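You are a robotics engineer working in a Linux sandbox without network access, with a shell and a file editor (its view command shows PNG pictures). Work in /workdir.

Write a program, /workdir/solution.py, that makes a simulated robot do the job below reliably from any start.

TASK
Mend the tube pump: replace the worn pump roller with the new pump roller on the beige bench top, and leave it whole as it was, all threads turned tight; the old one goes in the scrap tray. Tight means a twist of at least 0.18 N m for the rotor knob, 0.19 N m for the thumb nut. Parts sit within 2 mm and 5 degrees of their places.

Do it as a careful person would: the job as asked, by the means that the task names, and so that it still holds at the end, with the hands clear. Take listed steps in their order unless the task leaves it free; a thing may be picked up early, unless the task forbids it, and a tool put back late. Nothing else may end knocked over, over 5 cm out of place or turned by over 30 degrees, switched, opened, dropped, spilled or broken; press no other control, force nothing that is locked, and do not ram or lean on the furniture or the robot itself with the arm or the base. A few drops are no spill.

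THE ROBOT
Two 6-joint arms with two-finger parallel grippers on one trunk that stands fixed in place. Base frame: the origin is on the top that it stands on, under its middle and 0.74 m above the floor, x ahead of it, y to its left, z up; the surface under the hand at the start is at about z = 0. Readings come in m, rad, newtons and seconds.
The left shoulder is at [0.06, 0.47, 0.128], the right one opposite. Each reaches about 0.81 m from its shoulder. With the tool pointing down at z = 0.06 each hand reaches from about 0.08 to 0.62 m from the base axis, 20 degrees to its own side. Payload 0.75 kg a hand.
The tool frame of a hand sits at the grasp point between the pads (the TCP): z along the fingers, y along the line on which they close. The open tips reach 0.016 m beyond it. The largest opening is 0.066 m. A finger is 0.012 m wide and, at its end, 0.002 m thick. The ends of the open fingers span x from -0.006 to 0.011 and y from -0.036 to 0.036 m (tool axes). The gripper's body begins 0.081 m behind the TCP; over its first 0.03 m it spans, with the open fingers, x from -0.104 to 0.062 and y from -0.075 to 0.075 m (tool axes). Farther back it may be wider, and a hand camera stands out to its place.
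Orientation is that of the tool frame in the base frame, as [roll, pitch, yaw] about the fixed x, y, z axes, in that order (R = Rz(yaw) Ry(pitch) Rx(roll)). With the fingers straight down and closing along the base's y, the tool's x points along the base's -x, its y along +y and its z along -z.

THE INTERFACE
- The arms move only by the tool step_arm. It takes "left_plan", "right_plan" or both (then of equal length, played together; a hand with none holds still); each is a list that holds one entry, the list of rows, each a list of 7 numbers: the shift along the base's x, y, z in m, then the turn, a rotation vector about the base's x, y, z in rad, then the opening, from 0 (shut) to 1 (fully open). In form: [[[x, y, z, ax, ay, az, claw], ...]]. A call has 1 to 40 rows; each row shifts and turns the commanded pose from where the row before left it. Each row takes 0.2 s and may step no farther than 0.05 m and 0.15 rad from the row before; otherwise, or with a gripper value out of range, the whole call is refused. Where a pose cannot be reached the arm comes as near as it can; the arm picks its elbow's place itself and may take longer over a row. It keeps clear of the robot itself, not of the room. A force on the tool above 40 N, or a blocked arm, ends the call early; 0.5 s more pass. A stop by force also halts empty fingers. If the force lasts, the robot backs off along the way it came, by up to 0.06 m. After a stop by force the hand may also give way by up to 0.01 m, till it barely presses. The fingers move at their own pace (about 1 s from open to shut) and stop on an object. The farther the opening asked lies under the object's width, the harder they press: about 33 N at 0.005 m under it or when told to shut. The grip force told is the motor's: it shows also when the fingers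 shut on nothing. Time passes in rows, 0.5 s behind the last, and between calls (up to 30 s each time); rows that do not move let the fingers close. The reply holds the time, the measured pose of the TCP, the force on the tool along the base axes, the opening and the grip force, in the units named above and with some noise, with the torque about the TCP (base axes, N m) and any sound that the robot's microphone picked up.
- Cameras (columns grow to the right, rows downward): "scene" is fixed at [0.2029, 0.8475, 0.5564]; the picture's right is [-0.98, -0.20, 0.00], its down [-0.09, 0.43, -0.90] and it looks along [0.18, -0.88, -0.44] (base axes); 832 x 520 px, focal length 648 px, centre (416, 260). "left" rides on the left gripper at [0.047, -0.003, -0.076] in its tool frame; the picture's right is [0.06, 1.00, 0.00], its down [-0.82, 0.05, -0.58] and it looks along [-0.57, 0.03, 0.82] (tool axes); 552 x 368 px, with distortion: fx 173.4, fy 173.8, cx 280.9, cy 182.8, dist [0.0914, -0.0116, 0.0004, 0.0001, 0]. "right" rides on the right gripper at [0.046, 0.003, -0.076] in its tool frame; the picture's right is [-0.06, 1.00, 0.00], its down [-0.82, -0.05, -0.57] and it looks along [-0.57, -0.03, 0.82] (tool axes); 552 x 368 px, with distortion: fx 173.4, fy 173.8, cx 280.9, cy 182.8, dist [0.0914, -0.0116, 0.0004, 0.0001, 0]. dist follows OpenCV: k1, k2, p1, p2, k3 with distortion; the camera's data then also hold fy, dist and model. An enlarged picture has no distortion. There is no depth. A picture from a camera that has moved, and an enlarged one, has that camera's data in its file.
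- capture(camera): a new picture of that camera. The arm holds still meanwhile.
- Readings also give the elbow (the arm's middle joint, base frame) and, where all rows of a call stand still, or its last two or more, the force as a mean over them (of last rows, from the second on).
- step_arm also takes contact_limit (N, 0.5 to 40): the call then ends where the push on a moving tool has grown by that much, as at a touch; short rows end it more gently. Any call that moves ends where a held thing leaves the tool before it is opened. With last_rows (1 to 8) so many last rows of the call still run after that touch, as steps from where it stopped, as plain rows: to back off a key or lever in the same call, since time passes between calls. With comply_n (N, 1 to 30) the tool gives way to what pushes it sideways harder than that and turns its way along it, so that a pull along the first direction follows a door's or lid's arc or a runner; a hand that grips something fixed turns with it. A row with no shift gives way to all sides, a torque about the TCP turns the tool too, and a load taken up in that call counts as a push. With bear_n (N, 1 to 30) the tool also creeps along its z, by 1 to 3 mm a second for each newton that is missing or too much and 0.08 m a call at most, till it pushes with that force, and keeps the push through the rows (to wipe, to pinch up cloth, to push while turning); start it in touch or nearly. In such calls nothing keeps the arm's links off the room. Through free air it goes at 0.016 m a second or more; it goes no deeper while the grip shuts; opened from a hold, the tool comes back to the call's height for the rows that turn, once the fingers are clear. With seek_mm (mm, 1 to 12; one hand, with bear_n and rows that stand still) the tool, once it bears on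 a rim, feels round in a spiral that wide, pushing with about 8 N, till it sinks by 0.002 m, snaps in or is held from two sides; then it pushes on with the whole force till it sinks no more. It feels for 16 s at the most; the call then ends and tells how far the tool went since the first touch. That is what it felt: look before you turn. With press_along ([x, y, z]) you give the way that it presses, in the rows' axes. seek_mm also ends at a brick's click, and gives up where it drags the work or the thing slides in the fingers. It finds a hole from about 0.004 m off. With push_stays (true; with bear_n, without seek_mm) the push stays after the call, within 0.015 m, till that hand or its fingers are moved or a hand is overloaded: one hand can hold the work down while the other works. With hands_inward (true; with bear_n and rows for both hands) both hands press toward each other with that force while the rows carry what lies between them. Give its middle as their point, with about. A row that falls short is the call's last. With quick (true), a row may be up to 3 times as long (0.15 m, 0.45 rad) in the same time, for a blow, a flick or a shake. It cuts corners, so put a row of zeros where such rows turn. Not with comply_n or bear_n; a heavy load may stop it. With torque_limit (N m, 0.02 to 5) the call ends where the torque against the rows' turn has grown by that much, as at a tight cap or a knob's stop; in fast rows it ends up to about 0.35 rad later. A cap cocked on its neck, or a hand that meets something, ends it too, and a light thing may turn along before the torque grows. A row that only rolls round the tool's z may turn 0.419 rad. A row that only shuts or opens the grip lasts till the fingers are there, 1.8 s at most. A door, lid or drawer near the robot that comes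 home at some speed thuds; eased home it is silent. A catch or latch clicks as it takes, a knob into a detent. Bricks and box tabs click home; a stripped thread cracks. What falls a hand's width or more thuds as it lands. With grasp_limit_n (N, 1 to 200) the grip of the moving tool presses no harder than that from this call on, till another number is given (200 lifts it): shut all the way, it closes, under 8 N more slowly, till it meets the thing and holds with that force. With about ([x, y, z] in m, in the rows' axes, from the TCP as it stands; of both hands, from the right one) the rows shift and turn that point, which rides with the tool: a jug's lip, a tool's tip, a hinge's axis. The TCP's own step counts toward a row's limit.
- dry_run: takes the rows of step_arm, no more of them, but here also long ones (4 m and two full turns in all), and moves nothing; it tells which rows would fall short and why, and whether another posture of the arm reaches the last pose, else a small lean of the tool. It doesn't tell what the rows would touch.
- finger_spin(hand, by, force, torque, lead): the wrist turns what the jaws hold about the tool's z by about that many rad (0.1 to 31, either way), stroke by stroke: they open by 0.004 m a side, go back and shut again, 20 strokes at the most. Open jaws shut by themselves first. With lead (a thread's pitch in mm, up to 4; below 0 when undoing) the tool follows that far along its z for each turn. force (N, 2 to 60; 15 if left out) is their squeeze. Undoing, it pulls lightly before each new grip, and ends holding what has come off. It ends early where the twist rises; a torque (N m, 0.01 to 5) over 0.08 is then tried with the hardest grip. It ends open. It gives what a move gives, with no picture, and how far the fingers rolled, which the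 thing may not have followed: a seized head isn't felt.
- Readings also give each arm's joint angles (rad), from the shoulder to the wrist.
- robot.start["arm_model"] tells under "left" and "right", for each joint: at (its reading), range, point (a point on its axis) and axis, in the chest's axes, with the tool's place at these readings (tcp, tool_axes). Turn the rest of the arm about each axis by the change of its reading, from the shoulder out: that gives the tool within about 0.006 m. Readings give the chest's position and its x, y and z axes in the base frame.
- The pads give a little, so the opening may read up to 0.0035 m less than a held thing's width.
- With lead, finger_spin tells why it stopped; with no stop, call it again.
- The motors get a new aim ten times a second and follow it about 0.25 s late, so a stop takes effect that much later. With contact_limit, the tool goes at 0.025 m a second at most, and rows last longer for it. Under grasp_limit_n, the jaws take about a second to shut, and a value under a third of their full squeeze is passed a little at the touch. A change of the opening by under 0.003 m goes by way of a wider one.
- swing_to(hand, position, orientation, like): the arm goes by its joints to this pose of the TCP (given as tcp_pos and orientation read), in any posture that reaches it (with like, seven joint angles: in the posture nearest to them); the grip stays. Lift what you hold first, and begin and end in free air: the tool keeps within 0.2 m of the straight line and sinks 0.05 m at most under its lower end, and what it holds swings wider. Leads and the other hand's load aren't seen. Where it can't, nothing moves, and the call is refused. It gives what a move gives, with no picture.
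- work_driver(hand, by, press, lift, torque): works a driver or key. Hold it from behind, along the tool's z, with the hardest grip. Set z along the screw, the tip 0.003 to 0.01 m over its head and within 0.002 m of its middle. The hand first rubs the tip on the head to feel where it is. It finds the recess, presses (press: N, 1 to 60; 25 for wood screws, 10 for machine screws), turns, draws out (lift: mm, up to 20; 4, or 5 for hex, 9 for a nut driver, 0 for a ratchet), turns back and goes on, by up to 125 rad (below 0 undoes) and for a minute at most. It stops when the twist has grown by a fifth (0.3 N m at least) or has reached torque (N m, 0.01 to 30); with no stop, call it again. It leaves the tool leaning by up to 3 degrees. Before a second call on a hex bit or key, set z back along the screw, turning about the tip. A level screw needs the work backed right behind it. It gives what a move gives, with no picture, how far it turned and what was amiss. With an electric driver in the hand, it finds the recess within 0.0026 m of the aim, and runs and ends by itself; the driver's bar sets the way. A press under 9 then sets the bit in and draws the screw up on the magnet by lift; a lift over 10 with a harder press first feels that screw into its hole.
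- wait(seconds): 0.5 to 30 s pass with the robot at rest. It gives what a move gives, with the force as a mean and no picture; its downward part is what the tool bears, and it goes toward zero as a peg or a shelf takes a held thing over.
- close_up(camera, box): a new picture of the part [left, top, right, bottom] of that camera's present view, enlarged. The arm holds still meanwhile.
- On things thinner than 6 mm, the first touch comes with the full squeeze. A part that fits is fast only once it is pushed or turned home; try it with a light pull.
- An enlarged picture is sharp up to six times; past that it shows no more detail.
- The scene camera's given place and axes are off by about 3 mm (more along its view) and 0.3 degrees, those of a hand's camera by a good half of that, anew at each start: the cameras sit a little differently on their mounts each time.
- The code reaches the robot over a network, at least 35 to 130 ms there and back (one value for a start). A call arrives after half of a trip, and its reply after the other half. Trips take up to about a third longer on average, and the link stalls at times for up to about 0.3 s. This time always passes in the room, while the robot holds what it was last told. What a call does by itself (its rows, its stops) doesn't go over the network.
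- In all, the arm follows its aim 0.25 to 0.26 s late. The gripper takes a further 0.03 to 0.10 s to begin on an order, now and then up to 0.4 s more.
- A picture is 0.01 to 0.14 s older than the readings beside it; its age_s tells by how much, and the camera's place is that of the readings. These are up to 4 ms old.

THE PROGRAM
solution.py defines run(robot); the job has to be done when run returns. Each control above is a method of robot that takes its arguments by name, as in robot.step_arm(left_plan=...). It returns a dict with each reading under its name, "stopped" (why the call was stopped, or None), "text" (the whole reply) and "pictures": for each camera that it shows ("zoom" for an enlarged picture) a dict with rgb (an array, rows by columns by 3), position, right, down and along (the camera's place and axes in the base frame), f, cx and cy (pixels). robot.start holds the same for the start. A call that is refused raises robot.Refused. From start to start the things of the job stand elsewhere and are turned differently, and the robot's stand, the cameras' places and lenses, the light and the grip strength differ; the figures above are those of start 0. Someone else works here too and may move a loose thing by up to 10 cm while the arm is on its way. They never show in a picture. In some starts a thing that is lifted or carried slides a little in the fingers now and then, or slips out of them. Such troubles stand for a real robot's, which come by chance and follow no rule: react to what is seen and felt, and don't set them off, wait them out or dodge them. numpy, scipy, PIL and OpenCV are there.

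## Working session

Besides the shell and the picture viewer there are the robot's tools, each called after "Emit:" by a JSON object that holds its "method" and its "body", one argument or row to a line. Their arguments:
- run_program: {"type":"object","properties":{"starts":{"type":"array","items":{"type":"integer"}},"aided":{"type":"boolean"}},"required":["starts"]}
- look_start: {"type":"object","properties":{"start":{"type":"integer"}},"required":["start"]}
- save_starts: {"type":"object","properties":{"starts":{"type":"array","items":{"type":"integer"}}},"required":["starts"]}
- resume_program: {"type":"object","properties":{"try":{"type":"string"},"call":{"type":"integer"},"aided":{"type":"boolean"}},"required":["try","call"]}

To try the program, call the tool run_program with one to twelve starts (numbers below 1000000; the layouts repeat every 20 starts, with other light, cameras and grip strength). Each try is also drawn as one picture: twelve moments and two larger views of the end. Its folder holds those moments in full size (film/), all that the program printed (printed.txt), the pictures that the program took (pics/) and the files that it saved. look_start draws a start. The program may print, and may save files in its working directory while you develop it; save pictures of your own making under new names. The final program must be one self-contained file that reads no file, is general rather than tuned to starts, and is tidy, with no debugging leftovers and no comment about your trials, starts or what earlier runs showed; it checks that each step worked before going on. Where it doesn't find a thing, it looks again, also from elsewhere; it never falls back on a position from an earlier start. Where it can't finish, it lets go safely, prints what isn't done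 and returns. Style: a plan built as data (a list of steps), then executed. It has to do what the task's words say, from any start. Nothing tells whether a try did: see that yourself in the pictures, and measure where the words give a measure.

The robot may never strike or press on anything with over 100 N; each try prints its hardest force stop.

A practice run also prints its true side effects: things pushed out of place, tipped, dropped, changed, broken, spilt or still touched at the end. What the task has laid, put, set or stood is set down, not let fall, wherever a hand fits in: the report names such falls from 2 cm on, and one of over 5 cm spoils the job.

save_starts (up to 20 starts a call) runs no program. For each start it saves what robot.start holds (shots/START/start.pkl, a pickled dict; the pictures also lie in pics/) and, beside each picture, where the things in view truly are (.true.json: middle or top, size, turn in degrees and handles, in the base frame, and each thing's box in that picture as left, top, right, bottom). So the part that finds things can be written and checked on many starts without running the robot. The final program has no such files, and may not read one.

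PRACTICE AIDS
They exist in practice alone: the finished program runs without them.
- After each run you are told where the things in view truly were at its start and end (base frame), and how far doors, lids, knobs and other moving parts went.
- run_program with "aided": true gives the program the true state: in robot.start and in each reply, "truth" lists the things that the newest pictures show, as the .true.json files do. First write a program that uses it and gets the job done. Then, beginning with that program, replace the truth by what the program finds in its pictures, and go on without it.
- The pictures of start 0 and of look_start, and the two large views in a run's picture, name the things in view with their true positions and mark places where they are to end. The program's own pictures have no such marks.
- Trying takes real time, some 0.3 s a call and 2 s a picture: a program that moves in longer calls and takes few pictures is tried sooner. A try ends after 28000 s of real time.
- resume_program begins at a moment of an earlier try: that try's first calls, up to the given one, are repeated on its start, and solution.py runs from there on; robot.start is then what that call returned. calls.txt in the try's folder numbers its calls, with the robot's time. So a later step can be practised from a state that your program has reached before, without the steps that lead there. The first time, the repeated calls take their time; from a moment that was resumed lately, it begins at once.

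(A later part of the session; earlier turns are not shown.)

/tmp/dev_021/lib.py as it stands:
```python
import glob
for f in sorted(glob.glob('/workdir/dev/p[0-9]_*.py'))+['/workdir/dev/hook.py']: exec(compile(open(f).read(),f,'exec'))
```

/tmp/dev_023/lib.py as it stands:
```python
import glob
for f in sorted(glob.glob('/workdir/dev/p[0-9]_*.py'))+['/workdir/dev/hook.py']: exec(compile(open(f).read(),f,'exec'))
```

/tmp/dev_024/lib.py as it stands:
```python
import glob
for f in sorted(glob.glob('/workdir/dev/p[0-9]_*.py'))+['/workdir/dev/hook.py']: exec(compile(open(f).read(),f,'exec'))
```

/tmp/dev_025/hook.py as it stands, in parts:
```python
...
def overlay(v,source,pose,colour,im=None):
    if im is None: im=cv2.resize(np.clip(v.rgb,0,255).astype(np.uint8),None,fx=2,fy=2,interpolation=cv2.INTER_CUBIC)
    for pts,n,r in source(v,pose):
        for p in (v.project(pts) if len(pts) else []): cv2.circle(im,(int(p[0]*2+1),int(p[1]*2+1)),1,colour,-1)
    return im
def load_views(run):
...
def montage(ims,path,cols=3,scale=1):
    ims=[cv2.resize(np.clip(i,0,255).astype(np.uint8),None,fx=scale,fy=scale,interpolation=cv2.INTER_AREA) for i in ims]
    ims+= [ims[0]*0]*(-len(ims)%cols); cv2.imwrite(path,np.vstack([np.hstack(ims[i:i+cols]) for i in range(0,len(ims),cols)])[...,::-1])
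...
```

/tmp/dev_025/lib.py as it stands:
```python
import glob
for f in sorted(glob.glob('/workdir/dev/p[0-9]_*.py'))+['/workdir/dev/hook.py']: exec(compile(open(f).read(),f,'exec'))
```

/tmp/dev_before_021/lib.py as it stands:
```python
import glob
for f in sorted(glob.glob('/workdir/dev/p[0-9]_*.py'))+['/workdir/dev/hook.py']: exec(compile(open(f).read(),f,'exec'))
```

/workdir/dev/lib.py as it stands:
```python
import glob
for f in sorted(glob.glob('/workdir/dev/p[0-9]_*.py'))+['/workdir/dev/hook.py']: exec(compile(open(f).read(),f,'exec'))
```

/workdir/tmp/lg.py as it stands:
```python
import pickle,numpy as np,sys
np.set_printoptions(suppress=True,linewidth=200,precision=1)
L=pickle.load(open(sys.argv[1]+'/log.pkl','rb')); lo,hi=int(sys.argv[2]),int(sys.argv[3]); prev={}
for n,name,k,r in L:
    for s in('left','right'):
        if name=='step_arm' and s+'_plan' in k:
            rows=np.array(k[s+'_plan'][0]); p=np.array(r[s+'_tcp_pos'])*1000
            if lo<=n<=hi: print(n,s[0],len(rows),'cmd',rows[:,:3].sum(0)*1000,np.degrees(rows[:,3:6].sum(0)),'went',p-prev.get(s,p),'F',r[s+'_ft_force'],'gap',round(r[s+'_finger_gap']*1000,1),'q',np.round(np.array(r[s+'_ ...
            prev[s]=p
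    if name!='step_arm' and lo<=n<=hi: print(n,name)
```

```bash
cd /workdir && python3 tmp/lg.py runs/025_start48 42 53 | cut -c1-190; python3 tmp/lg.py runs/025_start50 42 60 | cut -c1-190; cat > tmp/f6.py <<'E'
exec(open('/workdir/dev/lib.py').read())
V=load_views('runs/025_start48'); ims=[]
for i in (15,16,17,18,19):
    v=V[i]; ims.append(overlay(v,pump_edges,v.fits[0][1],(255,0,0)))
V=load_views('runs/025_start50'); v=V[19]; ims.append(overlay(v,pump_edges,v.fits[0][1],(255,0,0)))
montage(ims,'tmp/a.png',3,.5)
E
python3 tmp/f6.py
```

```text
42 close_up
43 l 20 cmd [-3.8  2.8  0.2] [  8.3  -0.7 153.7] went [-3.8  0.3 -5.7] F [2.3, -2.9, 0.8] gap 37.0 q [1.08, 0.42, 1.15, 0.06, 1.64, 0.58] 
44 close_up
45 l 1 cmd [ 1.8  1.5 -2.1] [-2.4 -0.8  0.8] went [ 1.9  1.5 -4.9] F [1.3, -3.3, 0.9] gap 37.0 q [1.07, 0.39, 1.2, 0.06, 1.58, 0.58] 
46 l 2 cmd [ -0.9  -0.2 -18.1] [-0.6 -0.2  0.1] went [  0.    0.1 -16.7] F [2.0, -4.0, 0.9] gap 37.0 q [1.07, 0.38, 1.27, 0.06, 1.5, 0.59] 
47 l 9 cmd [0. 0. 0.] [  -9.   -10.  -196.6] went [-0.4  0.4 -1.2] F [0.2, -1.3, 0.0] gap 37.0 q [1.07, 0.38, 1.28, 0.06, 1.49, -2.85] 
48 l 1 cmd [0. 0. 0.] [0. 0. 0.] went [-0.6 -0.3  0.4] F [1.2, -4.0, -0.2] gap 24.2 q [1.08, 0.38, 1.28, 0.06, 1.49, -2.85] 
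49 l 14 cmd [0.  0.  0.9] [ 14.9  16.5 325.9] went [0.8 1.5 0.7] F [0.3, 0.3, -0.4] gap 24.1 q [1.07, 0.38, 1.28, 0.06, 1.49, 2.83] 
50 l 1 cmd [0. 0. 0.] [0. 0. 0.] went [0.  0.  0.1] F [1.3, -2.1, 1.1] gap 36.4 q [1.07, 0.38, 1.28, 0.06, 1.49, 2.84] 
51 close_up
52 r 1 cmd [0.1 0.2 2.1] [0.  0.  0.1] went [-1.2 -2.7 -0.7] F [-0.2, -0.6, -2.2] gap 66.2 q [0.94, -0.63, 1.82, -0.02, 1.98, 0.92] 
53 l 11 cmd [  0.7   1.8 163.6] [-3.3 -2.4 -1.9] went [  2.4  -0.1 171.9] F [-0.6, 3.3, -2.6] gap 36.4 q [1.07, 0.54, 0.42, 0.07, 2.12, 2.85] 
42 close_up
43 l 19 cmd [-1.2  2.2  0.2] [ -7.4   1.9 144. ] went [-3.5  0.9 -3.3] F [-2.4, 1.9, -1.5] gap 37.0 q [0.97, 0.65, 0.72, -0.03, 1.76, 0.41] 
44 close_up
45 l 1 cmd [  2.9   1.1 -12.1] [-2.5 -0.8  1.1] went [  5.1   1.6 -20.1] F [3.0, -4.1, 0.5] gap 37.0 q [0.96, 0.61, 0.86, -0.02, 1.64, 0.43] 
46 l 1 cmd [-1.8 -0.5  5.5] [-0.1  0.5 -0.4] went [-2.8 -0.3  6.7] F [-0.4, 0.5, -0.7] gap 37.0 q [0.95, 0.61, 0.84, -0.0, 1.66, 0.42] 
47 l 2 cmd [  0.8  -0.1 -19.5] [-0.4 -1.  -0.1] went [  2.4  -0.2 -21.8] F [2.7, -4.4, 0.2] gap 37.0 q [0.95, 0.6, 0.94, -0.01, 1.56, 0.42] 
48 l 8 cmd [0. 0. 0.] [  12.   -11.2 -186.6] went [-0.1  1.3  0.6] F [0.4, 0.4, -1.4] gap 37.0 q [0.95, 0.59, 0.95, -0.02, 1.56, -2.84] 
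49 l 1 cmd [-1.3 -1.3  0. ] [-0.4  0.4  0. ] went [-0.9 -1.1  3. ] F [1.6, -0.4, 0.0] gap 37.0 q [0.96, 0.59, 0.94, -0.01, 1.57, -2.84] 
50 l 1 cmd [-0.5 -0.2 -3.2] [-0.   0.1  0.2] went [-0.2 -0.9 -6.1] F [1.8, -4.3, 1.6] gap 37.0 q [0.96, 0.59, 0.96, -0.01, 1.54, -2.84] 
51 l 1 cmd [0. 0. 0.] [0. 0. 0.] went [-0.3  0.3 -0.3] F [3.4, -3.3, -0.1] gap 23.2 q [0.96, 0.59, 0.96, -0.01, 1.54, -2.84] 
52 l 14 cmd [0.  0.  0.9] [-18.   21.8 325. ] went [0.4 1.1 0.8] F [0.4, -0.4, -5.6] gap 23.1 q [0.95, 0.59, 0.96, -0.01, 1.55, 2.84] 
53 l 1 cmd [0. 0. 0.] [0. 0. 0.] went [4.9 3.4 0.1] F [1.3, 0.6, -4.4] gap 36.5 q [0.94, 0.59, 0.96, -0.01, 1.55, 2.86] 
54 close_up
55 l 1 cmd [-5.6 -4.3  0. ] [ 0.1 -0.1  0. ] went [-0.1  0.   0.1] F [3.3, 2.1, -6.1] gap 36.4 q [0.94, 0.59, 0.96, -0.02, 1.55, 2.86] 
56 l 1 cmd [-5.6 -4.3 -0. ] [-0.1 -0.  -0.3] went [-0.4 -0.1  0.1] F [4.2, 1.6, -6.0] gap 36.4 q [0.95, 0.59, 0.96, -0.02, 1.55, 2.88] 
57 l 1 cmd [-5.2 -4.2  0. ] [-0.3  0.2 -0.9] went [-10.7  -7.5   0. ] F [2.3, 3.9, -9.4] gap 37.7 q [0.97, 0.59, 0.96, -0.01, 1.55, 2.87] 
58 l 1 cmd [5.4 5.3 0.2] [0. 0. 0.] went [0.1 0.2 0. ] F [0.3, 2.7, -5.9] gap 37.6 q [0.97, 0.59, 0.96, -0.01, 1.55, 2.86] 
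59 r 1 cmd [-0.2  0.2 -2.3] [-0.   0.1  0.1] went [-1.2 -2.  -2.4] F [0.0, -0.1, 1.6] gap 66.0 q [0.93, -0.62, 1.8, 0.0, 1.94, 0.96] 
60 l 12 cmd [ -0.1   0.5 170.9] [-13.8  -9.4   0.3] went [ -5.5  -6.9 179.4] F [0.2, 0.1, -0.2] gap 37.0 q [0.98, 0.56, 0.41, -0.01, 1.82, 2.86] 
```

View /workdir/tmp/a.png

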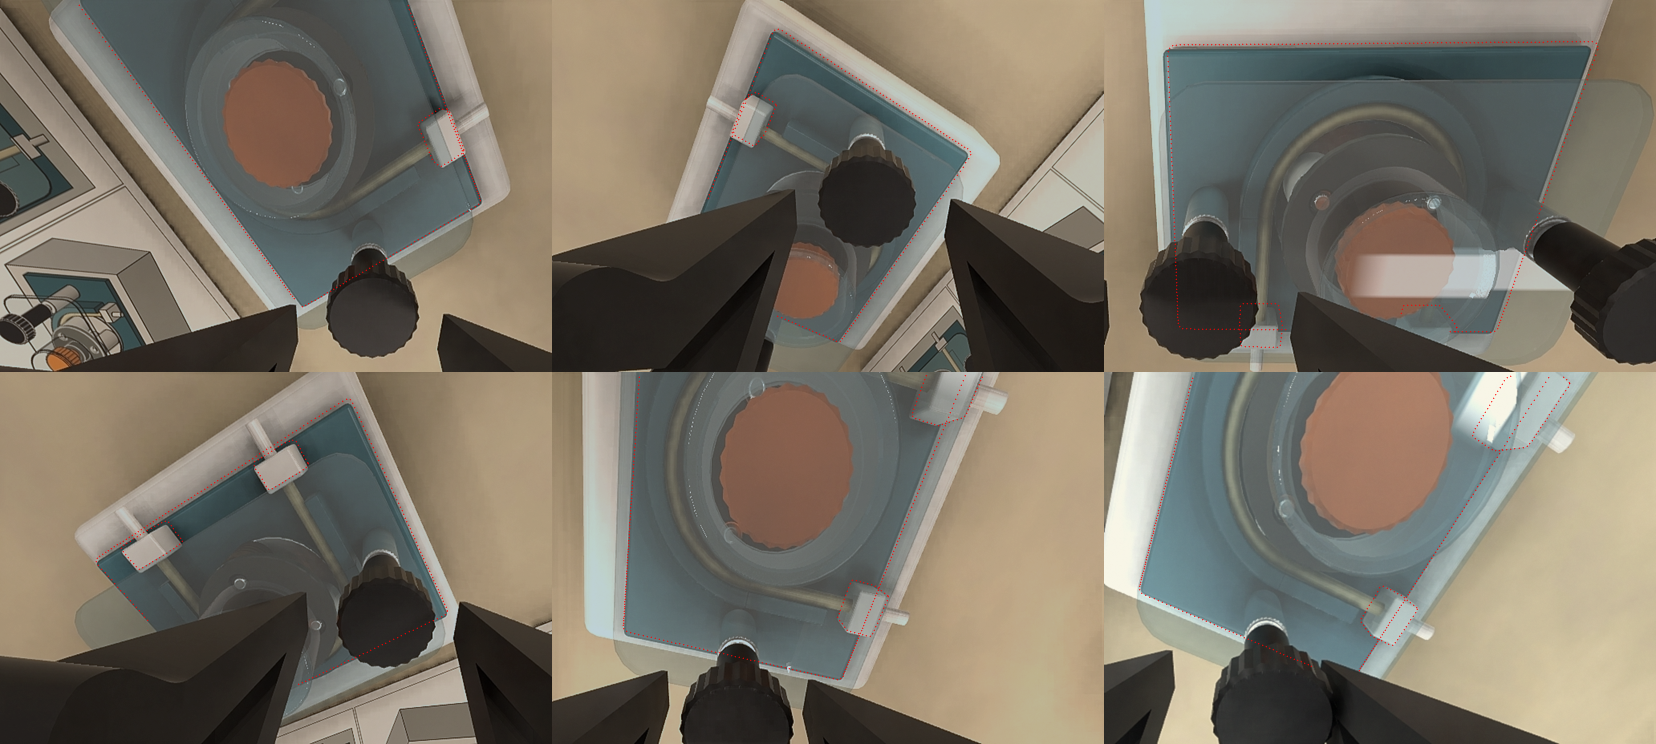

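```bash
cd /workdir && awk '/staged drop of the knob/{f=1} /STATE tighten_knob/{f=0} f' runs/025_start46/trace.txt | grep -v -E "fit_resting|fit_pump|find\(|sight\(|calibrate|fit_held" | cut -c1-150 | head -70; python3 - <<'E'
import pickle
L=pickle.load(open('/workdir/runs/025_start46/log.pkl','rb')); last=None
for n,name,k,r in L:
    t=[([round(c*1000) for c in x['centre']],x.get('tilt')) for x in r.get('truth',[]) if 'knob' in x['name']]
    if t and t!=last and n>560 and name=='close_up': print(n,t[0],end='; '); last=t
E
```

```text
Trouble: staged drop of the knob
[480-483 t682] free_hands() 
===== look_round
[483-526 t753] look_round() 
STATE look_round_ call 526
===== put_on knob
[526-526 t753] best_grip(knob) 2.0711 left [0.0, 0.0, 22.0] tilt [0.0, 0.0] yaw 15.0
[526-526 t753] best_grip(knob) 2.0711 left [0.0, 0.0, 22.0] tilt [0.0, 0.0] yaw 15.0
[526-538 t772] pick(knob) left
[553-564 t795] lower(left knob) -0.0014 F[3.0, -4.0, 7.0] gap 26.0
[546-564 t795] touch_down(left knob) -0.0014 F[3.0, -4.0, 7.0] gap 26.0
    turn left 5.69 True turns 6.10 twist 0.04 at [-1.5, 0.9, 9.4] F[-2.0, 4.0, -1.0] gap 26.6
[566-568 t801] comes_up(left) True F[-2.0, 4.0, -2.0] gap 26.6
[583-590 t818] lower(left knob) -0.0010 F[3.0, -4.0, 6.0] gap 26.6
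[576-590 t818] touch_down(left knob) -0.0010 F[3.0, -4.0, 6.0] gap 26.6
    turn left 5.69 True turns 6.10 twist 0.03 at [-0.9, 0.7, 10.5] F[2.0, -3.0, 6.0] gap 26.6
[592-595 t825] comes_up(left) True F[-2.0, 3.0, -2.0] gap 26.6
[608-620 t845] lower(left knob) -0.0011 F[2.0, -2.0, 8.0] gap 26.6
[603-620 t845] touch_down(left knob) -0.0011 F[2.0, -2.0, 8.0] gap 26.6
    turn left 5.69 True turns 6.10 twist 0.05 at [2.6, -2.0, 11.7] F[0.0, -3.0, 5.0] gap 26.6
[622-624 t851] comes_up(left) True F[-2.0, 5.0, -2.0] gap 26.6
[638-650 t872] lower(left knob) -0.0029 F[2.0, -3.0, 6.0] gap 26.6
[631-650 t872] touch_down(left knob) -0.0029 F[2.0, -3.0, 6.0] gap 26.6
    turn left 5.68 True turns 6.10 twist -0.00 at [-1.4, -0.6, 10.3] F[-1.0, -0.0, 2.0] gap 26.6
[652-655 t878] comes_up(left) True F[-2.0, 4.0, -1.0] gap 26.6
[666-676 t895] lower(left knob) -0.0013 F[3.0, -4.0, 6.0] gap 26.6
[661-676 t895] touch_down(left knob) -0.0013 F[3.0, -4.0, 6.0] gap 26.6
    turn left 5.68 True turns 6.10 twist -0.02 at [1.1, -2.5, 14.1] F[-2.0, 0.0, -0.0] gap 26.6
[678-680 t901] comes_up(left) True F[-2.0, 4.0, -2.0] gap 26.6
[689-697 t915] lower(left knob) -0.0015 F[4.0, -4.0, 6.0] gap 26.6
[686-697 t915] touch_down(left knob) -0.0015 F[4.0, -4.0, 6.0] gap 26.6
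    turn left 5.68 True turns 6.10 twist -0.01 at [-0.7, -2.1, 14.6] F[-0.0, 2.0, -1.0] gap 26.6
[699-701 t920] comes_up(left) True F[-4.0, 4.0, -2.0] gap 26.6
[538-702 t922] insert(left knob) RAISED Trouble the knob does not go on F[-3.0, 4.0, -2.0] gap 26.6
Trouble: the knob does not go on
[702-704 t923] comes_up(left) True F[-3.0, 5.0, -2.0] gap 26.6
[704-704 t923] parking_spot(left knob) [336.0, 152.0, 0.0] tilt [0.0, 0.0] yaw 128.2 F[-3.0, 5.0, -2.0] gap 26.6
      clutter 0
[709-718 t939] lower(left knob) -0.0089 F[-1.0, 1.0, 4.0] gap 26.6
[706-721 t943] set_down(left knob)  F[-1.0, -0.0, -2.0] gap 48.5
[702-723 t949] free_hands() 
===== look_round
[723-766 t1016] look_round() 
STATE look_round_ call 766
===== put_on knob
[766-766 t1016] best_grip(knob) 0.8451 left [0.0, 0.0, 22.0] tilt [0.0, 0.0] yaw -45.0
[766-766 t1016] best_grip(knob) 0.8451 left [0.0, 0.0, 22.0] tilt [0.0, 0.0] yaw -45.0
[766-769 t1025] pick(knob) RAISED Moved 
[769-769 t1025] best_grip(knob) 5.4491 left [-8.7, 5.0, 3.8] tilt [32.0, -18.5] yaw -30.0
[769-778 t1048] pick(knob) left
[778-778 t1048] parking_spot(left knob) [248.0, 176.0, 14.0] tilt [57.3, 0.0] yaw 90.0 F[-0.0, -0.0, -1.0] gap 26.8
      clutter 0
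[783-788 t1065] lower(left knob) 0.0002 F[-2.0, 3.0, 9.0] gap 26.8
[780-792 t1068] set_down(left knob)  F[1.0, -1.0, -1.0] gap 47.5
[769-792 t1068] stand_up(knob) 
[792-792 t1068] best_grip(knob) 1.4164 left [-6.3, 3.6, 24.0] tilt [37.9, -21.9] yaw 150.0
[792-807 t1095] pick(knob) left
[807-807 t1095] parking_spot(left knob) [328.0, 152.0, 0.0] tilt [0.0, 0.0] yaw -104.8 F[0.0, 0.0, -1.0] gap 26.0
      clutter 0
[812-819 t1110] lower(left knob) -0.0016 F[0.0, 1.0, 7.0] gap 26.0
[809-823 t1114] set_down(left knob)  F[0.0, -1.0, -1.0] gap 47.9
[792-823 t1114] stand_up(knob) 
[823-823 t1114] best_grip(knob) 0.8461 left [0.0, 0.0, 22.0] tilt [0.0, 0.0] yaw -105.0
[823-823 t1114] best_grip(knob) 0.8461 left [0.0, 0.0, 22.0] tilt [0.0, 0.0] yaw -105.0
[823-833 t1132] pick(knob) left
[847-854 t1150] lower(left knob) 0.0076 F[3.0, -5.0, 6.0] gap 26.7
[840-854 t1150] touch_down(left knob) 0.0076 F[3.0, -5.0, 6.0] gap 26.7
    turn left 5.68 True turns 6.10 twist -0.00 at [-0.8, 1.4, 15.6] F[1.0, -2.0, 1.0] gap 27.0
[856-858 t1156] comes_up(left) True F[-1.0, 4.0, -1.0] gap 27.0
[871-878 t1173] lower(left knob) 0.0071 F[2.0, -3.0, 7.0] gap 27.0
571 ([372, 5, 159], 175); 575 ([372, 5, 147], 176); 598 ([372, 6, 160], 174); 602 ([372, 5, 145], 174); 627 ([372, 3, 151], 174); 630 ([371, 5, 155], 174); 631 ([371, 5, 156], 174); 658 ([372, 7, 150], 173); 683 ([373, 5, 152], 172); 706 ([337, 151, 155], 176); 708 ([336, 153, 68], 179); 778 ([334, 155, 18], 178); 780 ([265, 172, 150], 89); 782 ([261, 178, 60], 89); 792 ([262, 178, 14], 90); 807 ([258, 181, 26], 91); 809 ([335, 149, 154], 5); 811 ([330, 154, 61], 1); 823 ([331, 153, 10], 0); 833 ([328, 158, 18], 2); 836 ([373, -2, 150], 3); 837 ([373, -2, 151], 3); 839 ([373, 4, 139], 2); 840 ([373, 4, 138], 2); 861 ([373, 6, 139], 1); 863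 ([373, 6, 140], 1); 887 ([372, 2, 127], 0); 965 ([372, 2, 126], 0); 1001 ([372, 2, 125], 0); 1024 ([372, 2, 124], 0); 1061 ([372, 2, 123], 0); 1129 ([372, 2, 122], 0); 1240 ([372, 3, 122], 0); 1251 ([373, 5, 122], 0); 1264 ([374, 6, 122], 0); 
```

```bash
cd /workdir && awk '/staged drop of the knob/{f=1} /pick\(knob\) left/{if(f)exit} f' runs/025_start46/trace.txt | tail -22 | cut -c1-150; awk '/STATE look_round_ call 526/{f=1} f' runs/025_start46/trace.txt | grep -E "fit_held" | head -12;  cat > tmp/f7.py <<'E'
exec(open('/workdir/dev/lib.py').read())
V=load_views('runs/025_start46')
S=[v for v in V if 526<v.n<546 or 766<v.n<772 or 823<v.n<834]
print([(V.index(v),v.n) for v in S])
montage([v.rgb for v in S[:12]],'tmp/a.png',4,.7)
E
python3 tmp/f7.py
```

```text
      v119 fit_resting 0.37/43 moved [2.8, -1.6, -3.5] [-0.0, -0.1, 4.5]
      v119 fit_resting 0.30/35 moved [2.7, -0.6, 0.3] [-0.1, 0.0, -9.9]
      v119 fit_resting 0.17/21 moved [2.4, 1.6, 0.4] [-0.0, -0.0, 7.3]
      v119 fit_resting 0.27/32 moved [1.5, 2.8, 0.4] [-0.0, -0.1, 2.8]
      v119 fit_resting 0.31/36 moved [0.2, 0.8, 0.2] [0.0, -0.0, 7.2]
      v119 fit_resting 0.32/37 moved [-0.3, 0.4, -0.7] [0.0, 0.0, 1.6]
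      v119 fit_resting 0.28/33 moved [-2.5, 1.4, -0.1] [-0.0, 0.0, -2.0]
      v119 fit_resting 0.21/25 moved [-2.8, 0.3, 0.4] [-0.2, 0.0, -9.2]
      v119 fit_resting 0.12/14 moved [1.1, -1.9, 0.1] [-0.0, -0.0, -7.2]
      v119 fit_resting 0.25/29 moved [-0.3, -3.3, -0.9] [-0.1, -0.1, 12.7]
      v119 fit_resting 0.29/34 moved [-0.0, -2.5, 0.5] [0.0, 0.0, -6.9]
      v119 fit_resting 0.26/30 moved [1.2, -1.6, 1.2] [0.1, 0.0, 2.6]
      v119 fit_resting 0.33/37 moved [2.2, -2.3, -0.6] [-0.1, 0.0, -10.8]
      v119 fit_resting 0.57/66 moved [0.2, -0.2, 3.0] [0.0, -0.0, 1.9]
[530-531 t764] sight(left knob) True F[0.0, -0.0, 2.0] gap 48.2
      v120 fit_held 0.39/40 moved [-0.9, -1.5, -0.2] [0.1, -0.2, -0.0]
      v120 fit_held 0.39/40 moved [-0.8, -1.6, -0.1] [-0.1, -0.3, 0.0]
      v120 fit_held 0.37/38 moved [-0.2, -1.5, -0.0] [-0.7, -0.6, 0.0]
      v120 fit_held 0.43/43 moved [-2.0, -1.8, -0.5] [0.1, 0.2, -0.0]
      v120 fit_held 0.34/35 moved [0.2, -1.2, 0.5] [-0.3, -0.4, -0.0]
      v120 fit_held 0.35/36 moved [-2.5, -1.8, 0.2] [0.6, 1.3, -0.1]
      v120 fit_held 0.40/41 moved [0.0, -0.0, -0.0] [-0.0, -0.2, 0.0]
      v120 fit_held 0.39/40 moved [-0.9, -1.5, -0.2] [0.1, -0.2, -0.0]
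      v120 fit_held 0.39/40 moved [-0.8, -1.6, -0.1] [-0.1, -0.3, 0.0]
      v120 fit_held 0.37/38 moved [-0.2, -1.5, -0.0] [-0.7, -0.6, 0.0]
      v120 fit_held 0.43/43 moved [-2.0, -1.8, -0.5] [0.1, 0.2, -0.0]
      v120 fit_held 0.34/35 moved [0.2, -1.2, 0.5] [-0.3, -0.4, -0.0]
      v120 fit_held 0.35/36 moved [-2.5, -1.8, 0.2] [0.6, 1.3, -0.1]
      v120 fit_held 0.40/41 moved [0.0, -0.0, -0.0] [-0.0, -0.2, 0.0]
      v122 fit_held 0.65/67 moved [-0.9, -0.1, -1.2] [0.4, -0.9, 0.0]
      v122 fit_held 0.61/63 moved [-1.0, -0.0, -1.4] [0.4, -0.7, 0.0]
      v122 fit_held 0.59/61 moved [-0.6, -0.2, -2.0] [-0.5, -1.3, 0.0]
      v122 fit_held 0.64/65 moved [-1.3, -0.2, -0.4] [0.2, 0.5, -0.0]
      v122 fit_held 0.49/51 moved [0.1, -0.0, -1.6] [-0.9, -0.5, -0.0]
[(118, 529), (119, 531), (120, 538), (121, 541), (122, 542), (123, 545), (165, 769), (176, 825), (177, 827), (178, 833)]
```

View /workdir/tmp/a.png

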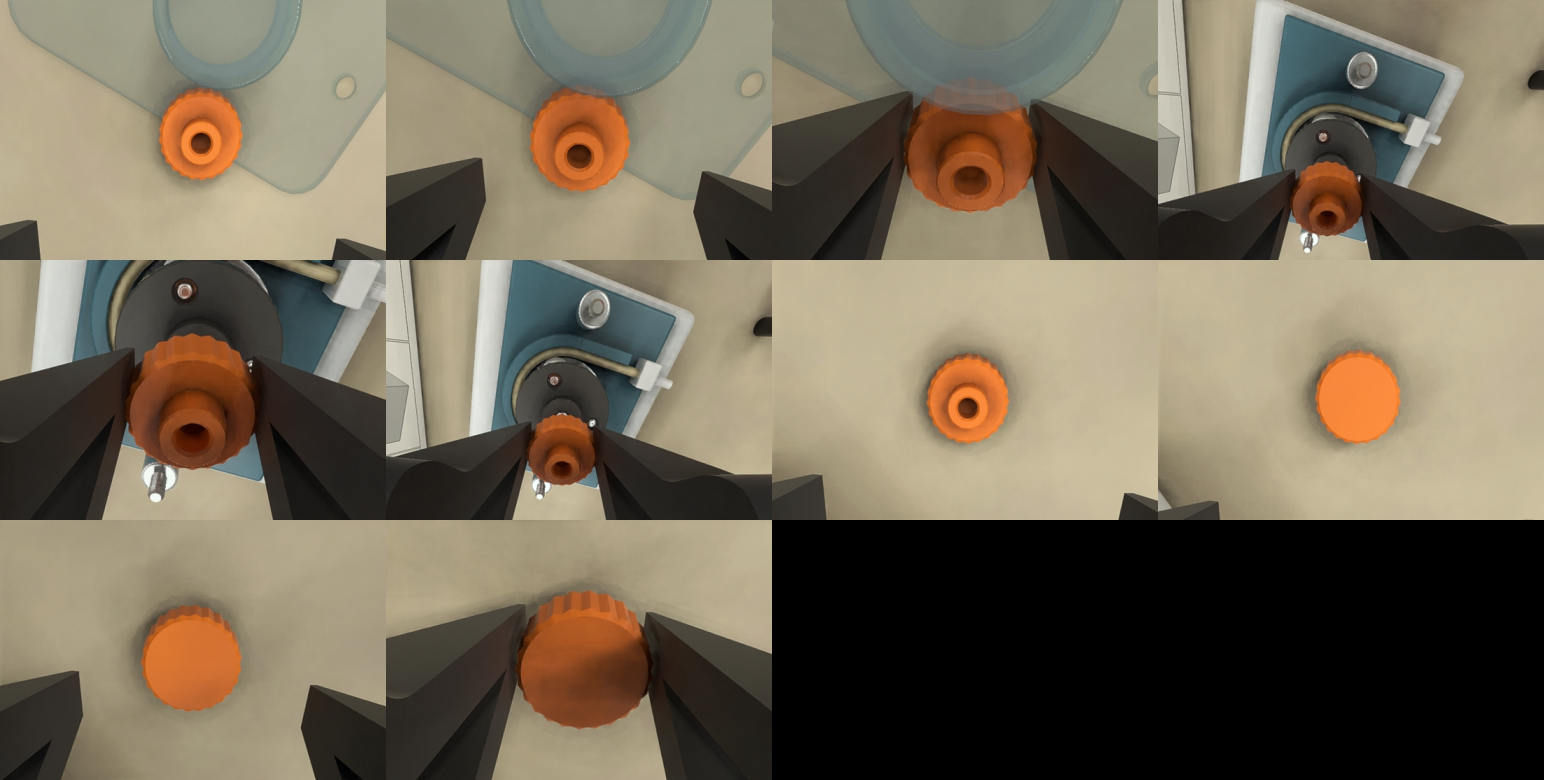

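```bash
cd /workdir && awk '/^\[823-833/{f=1} /STATE tighten_knob/{f=0} f' runs/025_start46/trace.txt | grep -v -E "fit_resting|fit_pump|find\(|sight\(|calibrate|fit_held" | cut -c1-130 | head -64; echo; cat runs/02[45]*/trace.txt | grep -E "\] (touch_down|insert)" | awk '/touch_down/{n++} /insert/{sub(/.*insert\((left|right) /,""); sub(/\).*/,""); print $0": "n; n=0}' | sort | uniq -c
```

```text
[823-833 t1132] pick(knob) left
[847-854 t1150] lower(left knob) 0.0076 F[3.0, -5.0, 6.0] gap 26.7
[840-854 t1150] touch_down(left knob) 0.0076 F[3.0, -5.0, 6.0] gap 26.7
    turn left 5.68 True turns 6.10 twist -0.00 at [-0.8, 1.4, 15.6] F[1.0, -2.0, 1.0] gap 27.0
[856-858 t1156] comes_up(left) True F[-1.0, 4.0, -1.0] gap 27.0
[871-878 t1173] lower(left knob) 0.0071 F[2.0, -3.0, 7.0] gap 27.0
[864-878 t1173] touch_down(left knob) 0.0071 F[2.0, -3.0, 7.0] gap 27.0
    turn left 5.69 True turns 6.10 twist 0.05 at [1.6, 0.7, 13.8] F[2.0, -3.0, -5.0] gap 27.0
[880-883 t1179] comes_up(left) False F[5.0, -8.0, 6.0] gap 27.0
[833-883 t1179] insert(left knob)  F[5.0, -8.0, 6.0] gap 27.0
      v187 is_home 0.97/63 moved [0.3, 0.1, 0.0] [-0.0, -0.0, 0.0]
[886-887 t1183] is_home(left knob) True F[3.0, -4.0, 1.0] gap 48.0
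STATE put_on_knob call 887
===== tighten knob
[887-887 t1183] best_grip(knob) 0.7293 left [0.0, 0.0, 22.0] tilt [0.0, 0.0] yaw -90.0
   ! 888 None left hand out of reach, approached as far as the arm can: row 20 (row 20: the arm is stretched; short by 0.002 m and
   ! 900 None left hand out of reach, approached as far as the arm can: row 3 (row 3: the arm is stretched; short by 0.002 m and 0
    turn left 5.69 False turns 5.96 twist -0.01 at [1.8, -0.3, 13.2] F[2.0, -4.0, 1.0] gap 27.0
    turn left 0.05 True turns 5.95 twist 0.02 at [0.1, -0.5, 12.6] F[3.0, -5.0, 3.0] gap 26.6
    turn left 0.05 True turns 5.94 twist 0.02 at [0.0, -0.6, 12.6] F[4.0, -6.0, 2.0] gap 26.6
    turn left 0.05 True turns 5.93 twist 0.02 at [0.0, -0.7, 12.5] F[4.0, -6.0, 2.0] gap 26.6
    turn left 0.05 True turns 5.93 twist 0.04 at [0.0, -0.6, 12.5] F[4.0, -5.0, 2.0] gap 26.6
    turn left 0.05 True turns 5.92 twist 0.06 at [0.0, -0.7, 12.5] F[4.0, -5.0, 4.0] gap 26.6
    turn left 0.05 True turns 5.91 twist 0.04 at [-0.1, -0.8, 12.5] F[4.0, -6.0, -0.0] gap 26.6
    turn left 0.05 True turns 5.90 twist 0.07 at [-0.1, -0.8, 12.5] F[4.0, -4.0, 1.0] gap 26.6
    turn left 0.05 True turns 5.90 twist 0.07 at [-0.1, -0.9, 12.6] F[4.0, -6.0, 2.0] gap 26.6
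    turn left 0.05 True turns 5.89 twist 0.06 at [-0.1, -0.9, 12.6] F[4.0, -6.0, 2.0] gap 26.6
    turn left 0.05 True turns 5.88 twist 0.02 at [-0.1, -1.0, 12.6] F[4.0, -6.0, 0.0] gap 26.6
    turn left 0.05 True turns 5.87 twist 0.02 at [-0.1, -1.0, 12.6] F[5.0, -6.0, 1.0] gap 26.6
    turn left 0.05 True turns 5.86 twist 0.06 at [-0.3, -1.2, 12.6] F[5.0, -5.0, 2.0] gap 26.6
    turn left 0.05 True turns 5.86 twist 0.07 at [-0.3, -1.1, 12.6] F[4.0, -6.0, 2.0] gap 26.6
    turn left 0.05 True turns 5.85 twist 0.06 at [-0.3, -1.3, 12.6] F[4.0, -6.0, 2.0] gap 26.6
    turn left 0.05 True turns 5.84 twist 0.03 at [-0.4, -1.3, 12.6] F[4.0, -7.0, 2.0] gap 26.6
    turn left 0.05 True turns 5.83 twist 0.07 at [-0.4, -1.3, 12.6] F[0.0, -0.0, -2.0] gap 26.6
    turn left 0.05 True turns 5.82 twist 0.08 at [-0.4, -1.3, 12.6] F[0.0, -0.0, -1.0] gap 26.6
    turn left 0.05 True turns 5.82 twist 0.09 at [-0.5, -1.4, 12.6] F[2.0, -2.0, 0.0] gap 26.6
    turn left 0.05 True turns 5.81 twist 0.07 at [-0.5, -1.5, 12.4] F[2.0, -2.0, -0.0] gap 26.7
    turn left 0.05 True turns 5.80 twist 0.06 at [-0.5, -1.5, 12.4] F[1.0, -3.0, -0.0] gap 26.7
    turn left 0.05 True turns 5.79 twist 0.09 at [-0.5, -1.5, 12.3] F[2.0, -3.0, 3.0] gap 26.7
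    turn left 0.05 True turns 5.78 twist 0.01 at [-0.6, -1.6, 12.3] F[2.0, -5.0, 3.0] gap 26.8
    turn left 0.05 True turns 5.78 twist 0.06 at [-0.6, -1.6, 12.3] F[1.0, -2.0, 0.0] gap 26.8
    turn left 0.05 True turns 5.77 twist 0.05 at [-0.6, -1.6, 12.2] F[3.0, -5.0, 3.0] gap 26.8
[900-932 t1231] nip_up(left knob) False F[3.0, -5.0, 3.0] gap 26.8
   ! 938 None left hand out of reach, approached as far as the arm can: row 3 (row 3: the arm is stretched; short by 0.002 m and 0
    turn left 2.47 True turns 5.37 twist 0.08 at [0.0, 0.2, 8.8] F[-0.0, -0.0, -5.0] gap 26.6
   ! 952 None left hand out of reach, approached as far as the arm can: row 6 (row 6: the arm is stretched; short by 0.002 m and 0
    turn left 2.31 True turns 5.00 twist 0.01 at [0.2, 0.9, 10.6] F[1.0, -3.0, -5.0] gap 27.3
   ! 968 None left hand out of reach, approached as far as the arm can: row 6 (row 6: the arm is stretched; short by 0.002 m and 0
    turn left 2.04 True turns 4.67 twist 0.03 at [-0.7, 1.4, 13.6] F[1.0, -2.0, -6.0] gap 27.1
   ! 983 None left hand out of reach, approached as far as the arm can: row 7 (row 7: the arm is stretched; short by 0.002 m and 0
    turn left 2.44 True turns 4.28 twist 0.05 at [-2.0, 1.1, 8.4] F[0.0, -2.0, -6.0] gap 27.1
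   ! 995 None left hand out of reach, approached as far as the arm can: row 7 (row 7: the arm is stretched; short by 0.003 m and 0
    turn left 2.52 True turns 3.87 twist 0.01 at [-0.5, 1.5, 12.4] F[2.0, -4.0, -4.0] gap 27.4
   ! 1004 None left hand out of reach, approached as far as the arm can: row 6 (row 6: the arm is stretched; short by 0.002 m and 
    turn left 2.37 True turns 3.49 twist 0.00 at [-0.8, 1.4, 13.3] F[1.0, -2.0, -6.0] gap 27.4
   ! 1015 None left hand out of reach, approached as far as the arm can: row 6 (row 6: the arm is stretched; short by 0.002 m and 
    turn left 2.16 True turns 3.14 twist 0.08 at [0.4, 1.5, 20.1] F[-0.0, -0.0, 0.0] gap 26.9
   ! 1027 None left hand out of reach, approached as far as the arm can: row 6 (row 6: the arm is stretched; short by 0.002 m and 
    turn left 2.23 True turns 2.78 twist 0.06 at [-0.4, 0.8, 14.2] F[-3.0, 2.0, -1.0] gap 27.5
   ! 1039 None left hand out of reach, approached as far as the arm can: row 6 (row 6: the arm is stretched; short by 0.001 m and 
    turn left 2.31 True turns 2.41 twist 0.02 at [-1.1, 1.5, 12.8] F[3.0, -3.0, -3.0] gap 27.7
   ! 1052 None left hand out of reach, approached as far as the arm can: row 7 (row 7: the arm is stretched; short by 0.002 m and 
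    turn left 2.51 True turns 2.01 twist 0.04 at [-1.1, 1.1, 9.6] F[1.0, -2.0, -7.0] gap 27.3
   ! 1065 None left hand out of reach, approached as far as the arm can: row 7 (row 7: the arm is stretched; short by 0.003 m and 

      2 disc: 0
     19 disc: 1
      1 disc: 2
     14 guard: 1
      3 guard: 6
     14 knob: 1
      1 knob: 2
      1 knob: 6
     14 left nut: 1
      1 new roller: 0
     21 new roller: 1
      2 new roller: 2
     11 right nut: 1
      1 right nut: 2
```

```bash
cd /workdir && python3 tmp/lg.py runs/025_start46 886 903 | cut -c1-175; python3 tmp/lg.py runs/025_start46 932 955 | cut -c1-175; grep -c "out of reach" runs/025*/trace.txt | tr '\n' ' '
```

```text
886 l 5 cmd [ 0.2  0.1 46.8] [-4.3 -2.9 -0. ] went [ 2.8 -1.  38.9] F [2.8, -3.7, 0.9] gap 48.0 q [0.98, 0.79, 0.49, 0.01, 1.76, -2.85] 
887 close_up
888 l 40 cmd [-2.4  0.6 -5.7] [ -8.1  19.  216.6] went [-1.7  3.8 11.9] F [-0.7, 1.2, -0.6] gap 48.0 q [0.99, 0.9, 0.25, -0.03, 1.92, -1.09] ['left hand out of reach, approach
889 close_up
890 l 16 cmd [ -0.8  -4.5 -32.8] [ -7.4  10.2 122. ] went [ -3.6  -5.6 -34. ] F [-2.2, 4.5, -0.7] gap 48.0 q [0.99, 0.87, 0.43, -0.0, 1.82, 1.05] 
891 l 1 cmd [ 2.8  1.3 -0. ] [-1.6 -0.2  0.1] went [  3.    0.3 -14. ] F [3.8, -5.2, 0.5] gap 48.0 q [0.98, 0.84, 0.52, 0.0, 1.75, 1.05] 
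892 l 1 cmd [-0.2  0.9 10.9] [-1.4 -0.5 -0.1] went [ 0.2  1.  10.9] F [3.2, -5.1, 0.3] gap 48.0 q [0.98, 0.8, 0.56, 0.01, 1.72, 1.05] 
893 l 2 cmd [ -0.1  -0.3 -11. ] [1.4 1.  0.1] went [-0.7  0.7  3.3] F [-1.6, 2.9, -0.8] gap 48.0 q [0.98, 0.8, 0.55, 0.02, 1.73, 1.05] 
894 l 1 cmd [  0.4  -1.  -11.6] [ 1.5  0.7 -0. ] went [ -0.1   0.1 -11. ] F [-3.3, 3.8, -1.0] gap 48.0 q [0.98, 0.83, 0.53, 0.02, 1.75, 1.05] 
895 l 5 cmd [0. 0. 0.] [ -6.3  10.3 102.5] went [  0.4  -1.6 -14.8] F [3.8, -5.0, 0.7] gap 48.0 q [0.96, 0.73, 0.78, 0.08, 1.54, 2.82] 
896 l 1 cmd [0.3 0.2 6.7] [ 5.6 -1.  -0. ] went [ 2.1  2.3 20.9] F [-3.9, 4.7, -2.1] gap 48.0 q [0.97, 0.82, 0.55, 0.02, 1.73, 2.84] 
897 l 1 cmd [-2.  -1.8 -8.1] [ 1.1  0.4 -0.5] went [-2.  -1.8 -4.9] F [-1.0, 2.5, -0.3] gap 48.0 q [0.98, 0.82, 0.55, 0.01, 1.73, 2.84] 
898 l 1 cmd [ 0.   0.  -4.7] [ 0.   0.  -0.2] went [-0.3 -0.2 -6.9] F [0.9, -1.9, 0.1] gap 48.0 q [0.98, 0.83, 0.56, 0.01, 1.72, 2.84] 
899 l 1 cmd [0. 0. 0.] [0. 0. 0.] went [-0.5  0.  -1.2] F [-0.1, 0.5, 1.0] gap 27.0 q [0.98, 0.83, 0.57, 0.01, 1.72, 2.84] 
900 l 14 cmd [ 0.   0.  -0.9] [  23.1    4.9 -325. ] went [ 0.6 -1.4  0.2] F [2.1, -4.1, 1.2] gap 27.0 q [0.99, 1.01, 0.21, -0.0, 1.94, 1.96] ['left hand out of reach, approac
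901 l 1 cmd [0. 0. 0.] [0. 0. 0.] went [ 0.4 -0.2 -0.3] F [0.2, -0.2, -0.3] gap 48.1 q [0.99, 1.01, 0.21, -0.0, 1.94, 1.96] 
902 close_up
903 l 1 cmd [-0.2  1.6  0. ] [-2.6 -0.5  0. ] went [ -2.8   3.1 -13.2] F [2.5, -4.4, 0.7] gap 48.1 q [0.98, 0.87, 0.53, 0.01, 1.76, 1.96] 
932 l 1 cmd [ 0.  0. -0.] [-0.  -0.4 -2.8] went [ 0.   0.  -0.1] F [3.3, -4.6, 2.9] gap 26.8 q [0.98, 0.72, 0.77, 0.01, 1.55, -1.18] 
933 l 1 cmd [0. 0. 0.] [0. 0. 0.] went [0.  0.  0.4] F [-0.5, -0.9, -0.5] gap 47.9 q [0.98, 0.72, 0.77, 0.01, 1.55, -1.18] 
934 close_up
935 l 1 cmd [1.  0.7 0. ] [4.4 2.8 0.1] went [ 0.2  0.2 12.7] F [-2.8, 4.1, -1.9] gap 47.9 q [0.98, 0.83, 0.51, 0.01, 1.76, -1.18] 
936 l 1 cmd [ 0.6  0.9 -8.7] [ 0.3 -0.2 -0. ] went [  0.9  -0.1 -21.2] F [3.3, -5.3, 0.6] gap 47.9 q [0.98, 0.84, 0.57, 0.01, 1.72, -1.18] 
937 l 1 cmd [-0.1  0.7  6.1] [ 0.2  0.  -0. ] went [-0.7  1.   3.9] F [0.1, -1.5, -0.7] gap 47.9 q [0.98, 0.84, 0.56, 0.01, 1.73, -1.18] 
938 l 10 cmd [0. 0. 0.] [ 11.3  11.2 230.5] went [ 1.5  3.6 15. ] F [-1.5, 1.8, 0.1] gap 47.9 q [0.98, 0.97, 0.26, -0.01, 1.94, -0.38] ['left hand out of reach, approached as 
939 l 1 cmd [-1.  -3.5 -7.3] [-2.5 -0.4 -0. ] went [ -0.6  -4.6 -18.7] F [3.9, -4.7, 1.1] gap 47.9 q [0.98, 0.87, 0.5, 0.01, 1.77, -0.38] 
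940 l 1 cmd [-0.3  0.7  5.9] [0.2 0.1 0.2] went [-1.3  1.7  3.6] F [-0.3, 0.2, -2.3] gap 47.9 q [0.98, 0.87, 0.5, 0.01, 1.78, -0.38] 
941 l 1 cmd [ 1.  -1.   3.4] [-0.3 -0.3  0.3] went [ 0.5 -1.  17.1] F [-2.5, 5.2, -1.2] gap 47.9 q [0.98, 0.87, 0.44, 0.01, 1.81, -0.37] 
942 l 1 cmd [ 0.4  0.2 -8.5] [ 0.1 -0.1 -0.2] went [  0.7  -0.8 -20.4] F [3.2, -4.7, -0.5] gap 47.9 q [0.98, 0.87, 0.5, 0.01, 1.77, -0.37] 
943 l 1 cmd [-0.2  0.8  5.7] [ 0.2  0.1 -0.2] went [-0.8  1.3  1.9] F [-0.6, 0.5, -1.1] gap 47.9 q [0.98, 0.87, 0.5, 0.01, 1.78, -0.37] 
944 l 1 cmd [ 0.6 -0.5  4.4] [-0.2 -0.2 -0.2] went [ 1.2  0.1 15.3] F [-2.4, 2.6, -1.0] gap 47.9 q [0.98, 0.87, 0.45, 0.0, 1.8, -0.38] 
945 l 1 cmd [-0.7 -0.4 -6.3] [-0.1  0.2  0.1] went [-0.3 -1.  -9.6] F [2.5, -4.3, 0.8] gap 47.9 q [0.98, 0.87, 0.48, 0.01, 1.78, -0.38] 
946 l 1 cmd [0. 0. 0.] [0. 0. 0.] went [-0.7 -0.1 -3.1] F [0.5, -1.0, 0.0] gap 26.5 q [0.98, 0.87, 0.49, 0.01, 1.78, -0.38] 
947 l 7 cmd [ 0.   0.  -0.4] [  -5.3  -13.2 -141. ] went [ 0.7  0.3 -0.8] F [-0.2, -0.5, -5.2] gap 26.6 q [0.94, 0.74, 0.74, 0.13, 1.58, -2.88] 
948 l 1 cmd [0. 0. 0.] [0. 0. 0.] went [-1.2 -0.1  1. ] F [1.3, -1.4, 0.0] gap 47.5 q [0.94, 0.75, 0.73, 0.13, 1.59, -2.88] 
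949 close_up
950 l 1 cmd [0.9 0.2 0.1] [ 6.7 -3.6 -0.1] went [-0.2  0.1  9.4] F [-2.8, 4.2, -1.2] gap 47.5 q [0.98, 0.83, 0.55, 0.02, 1.74, -2.86] 
951 l 1 cmd [ 0.8  0.5 -4.8] [ 0.1 -0.2  0.4] went [ 1.3  0.3 -7.5] F [2.4, -3.9, 0.9] gap 47.5 q [0.98, 0.83, 0.56, 0.01, 1.72, -2.85] 
952 l 14 cmd [0. 0. 0.] [ -9.6  -8.6 326.4] went [0.7 1.9 2.6] F [-1.1, 1.0, -0.3] gap 47.5 q [1.02, 0.99, 0.25, -0.12, 1.93, -0.55] ['left hand out of reach, approached as fa
953 l 1 cmd [-1.1 -1.6  0.1] [-6.2  4.5 -0.3] went [ 0.6 -2.3 -9.7] F [3.5, -3.4, 1.2] gap 47.5 q [0.98, 0.87, 0.51, 0.0, 1.76, -0.54] 
954 l 1 cmd [-1.7  0.3  5.4] [ 0.1  0.5 -0.2] went [-3.8  1.5 -2.9] F [-0.2, -1.4, -0.3] gap 47.5 q [0.98, 0.87, 0.53, 0.02, 1.76, -0.54] 
955 l 1 cmd [ 2.2 -1.3  7.4] [-0.4 -0.6 -0.1] went [ 1.4 -0.9 25.1] F [-2.7, 5.0, -1.5] gap 47.5 q [0.98, 0.86, 0.45, 0.01, 1.81, -0.54] 
runs/025_start40/trace.txt:1 runs/025_start43/trace.txt:1 runs/025_start44/trace.txt:0 runs/025_start45/trace.txt:0 runs/025_start46/trace.txt:13 runs/025_start48/trace.txt:0 runs/025_start49/trace.txt:1 runs/025_start50/trace.txt:0 runs/025_start51/trace.txt:0 runs/025_start52/trace.txt:0 runs/025_start56/trace.txt:3 runs/025_start58/trace.txt:1 
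```

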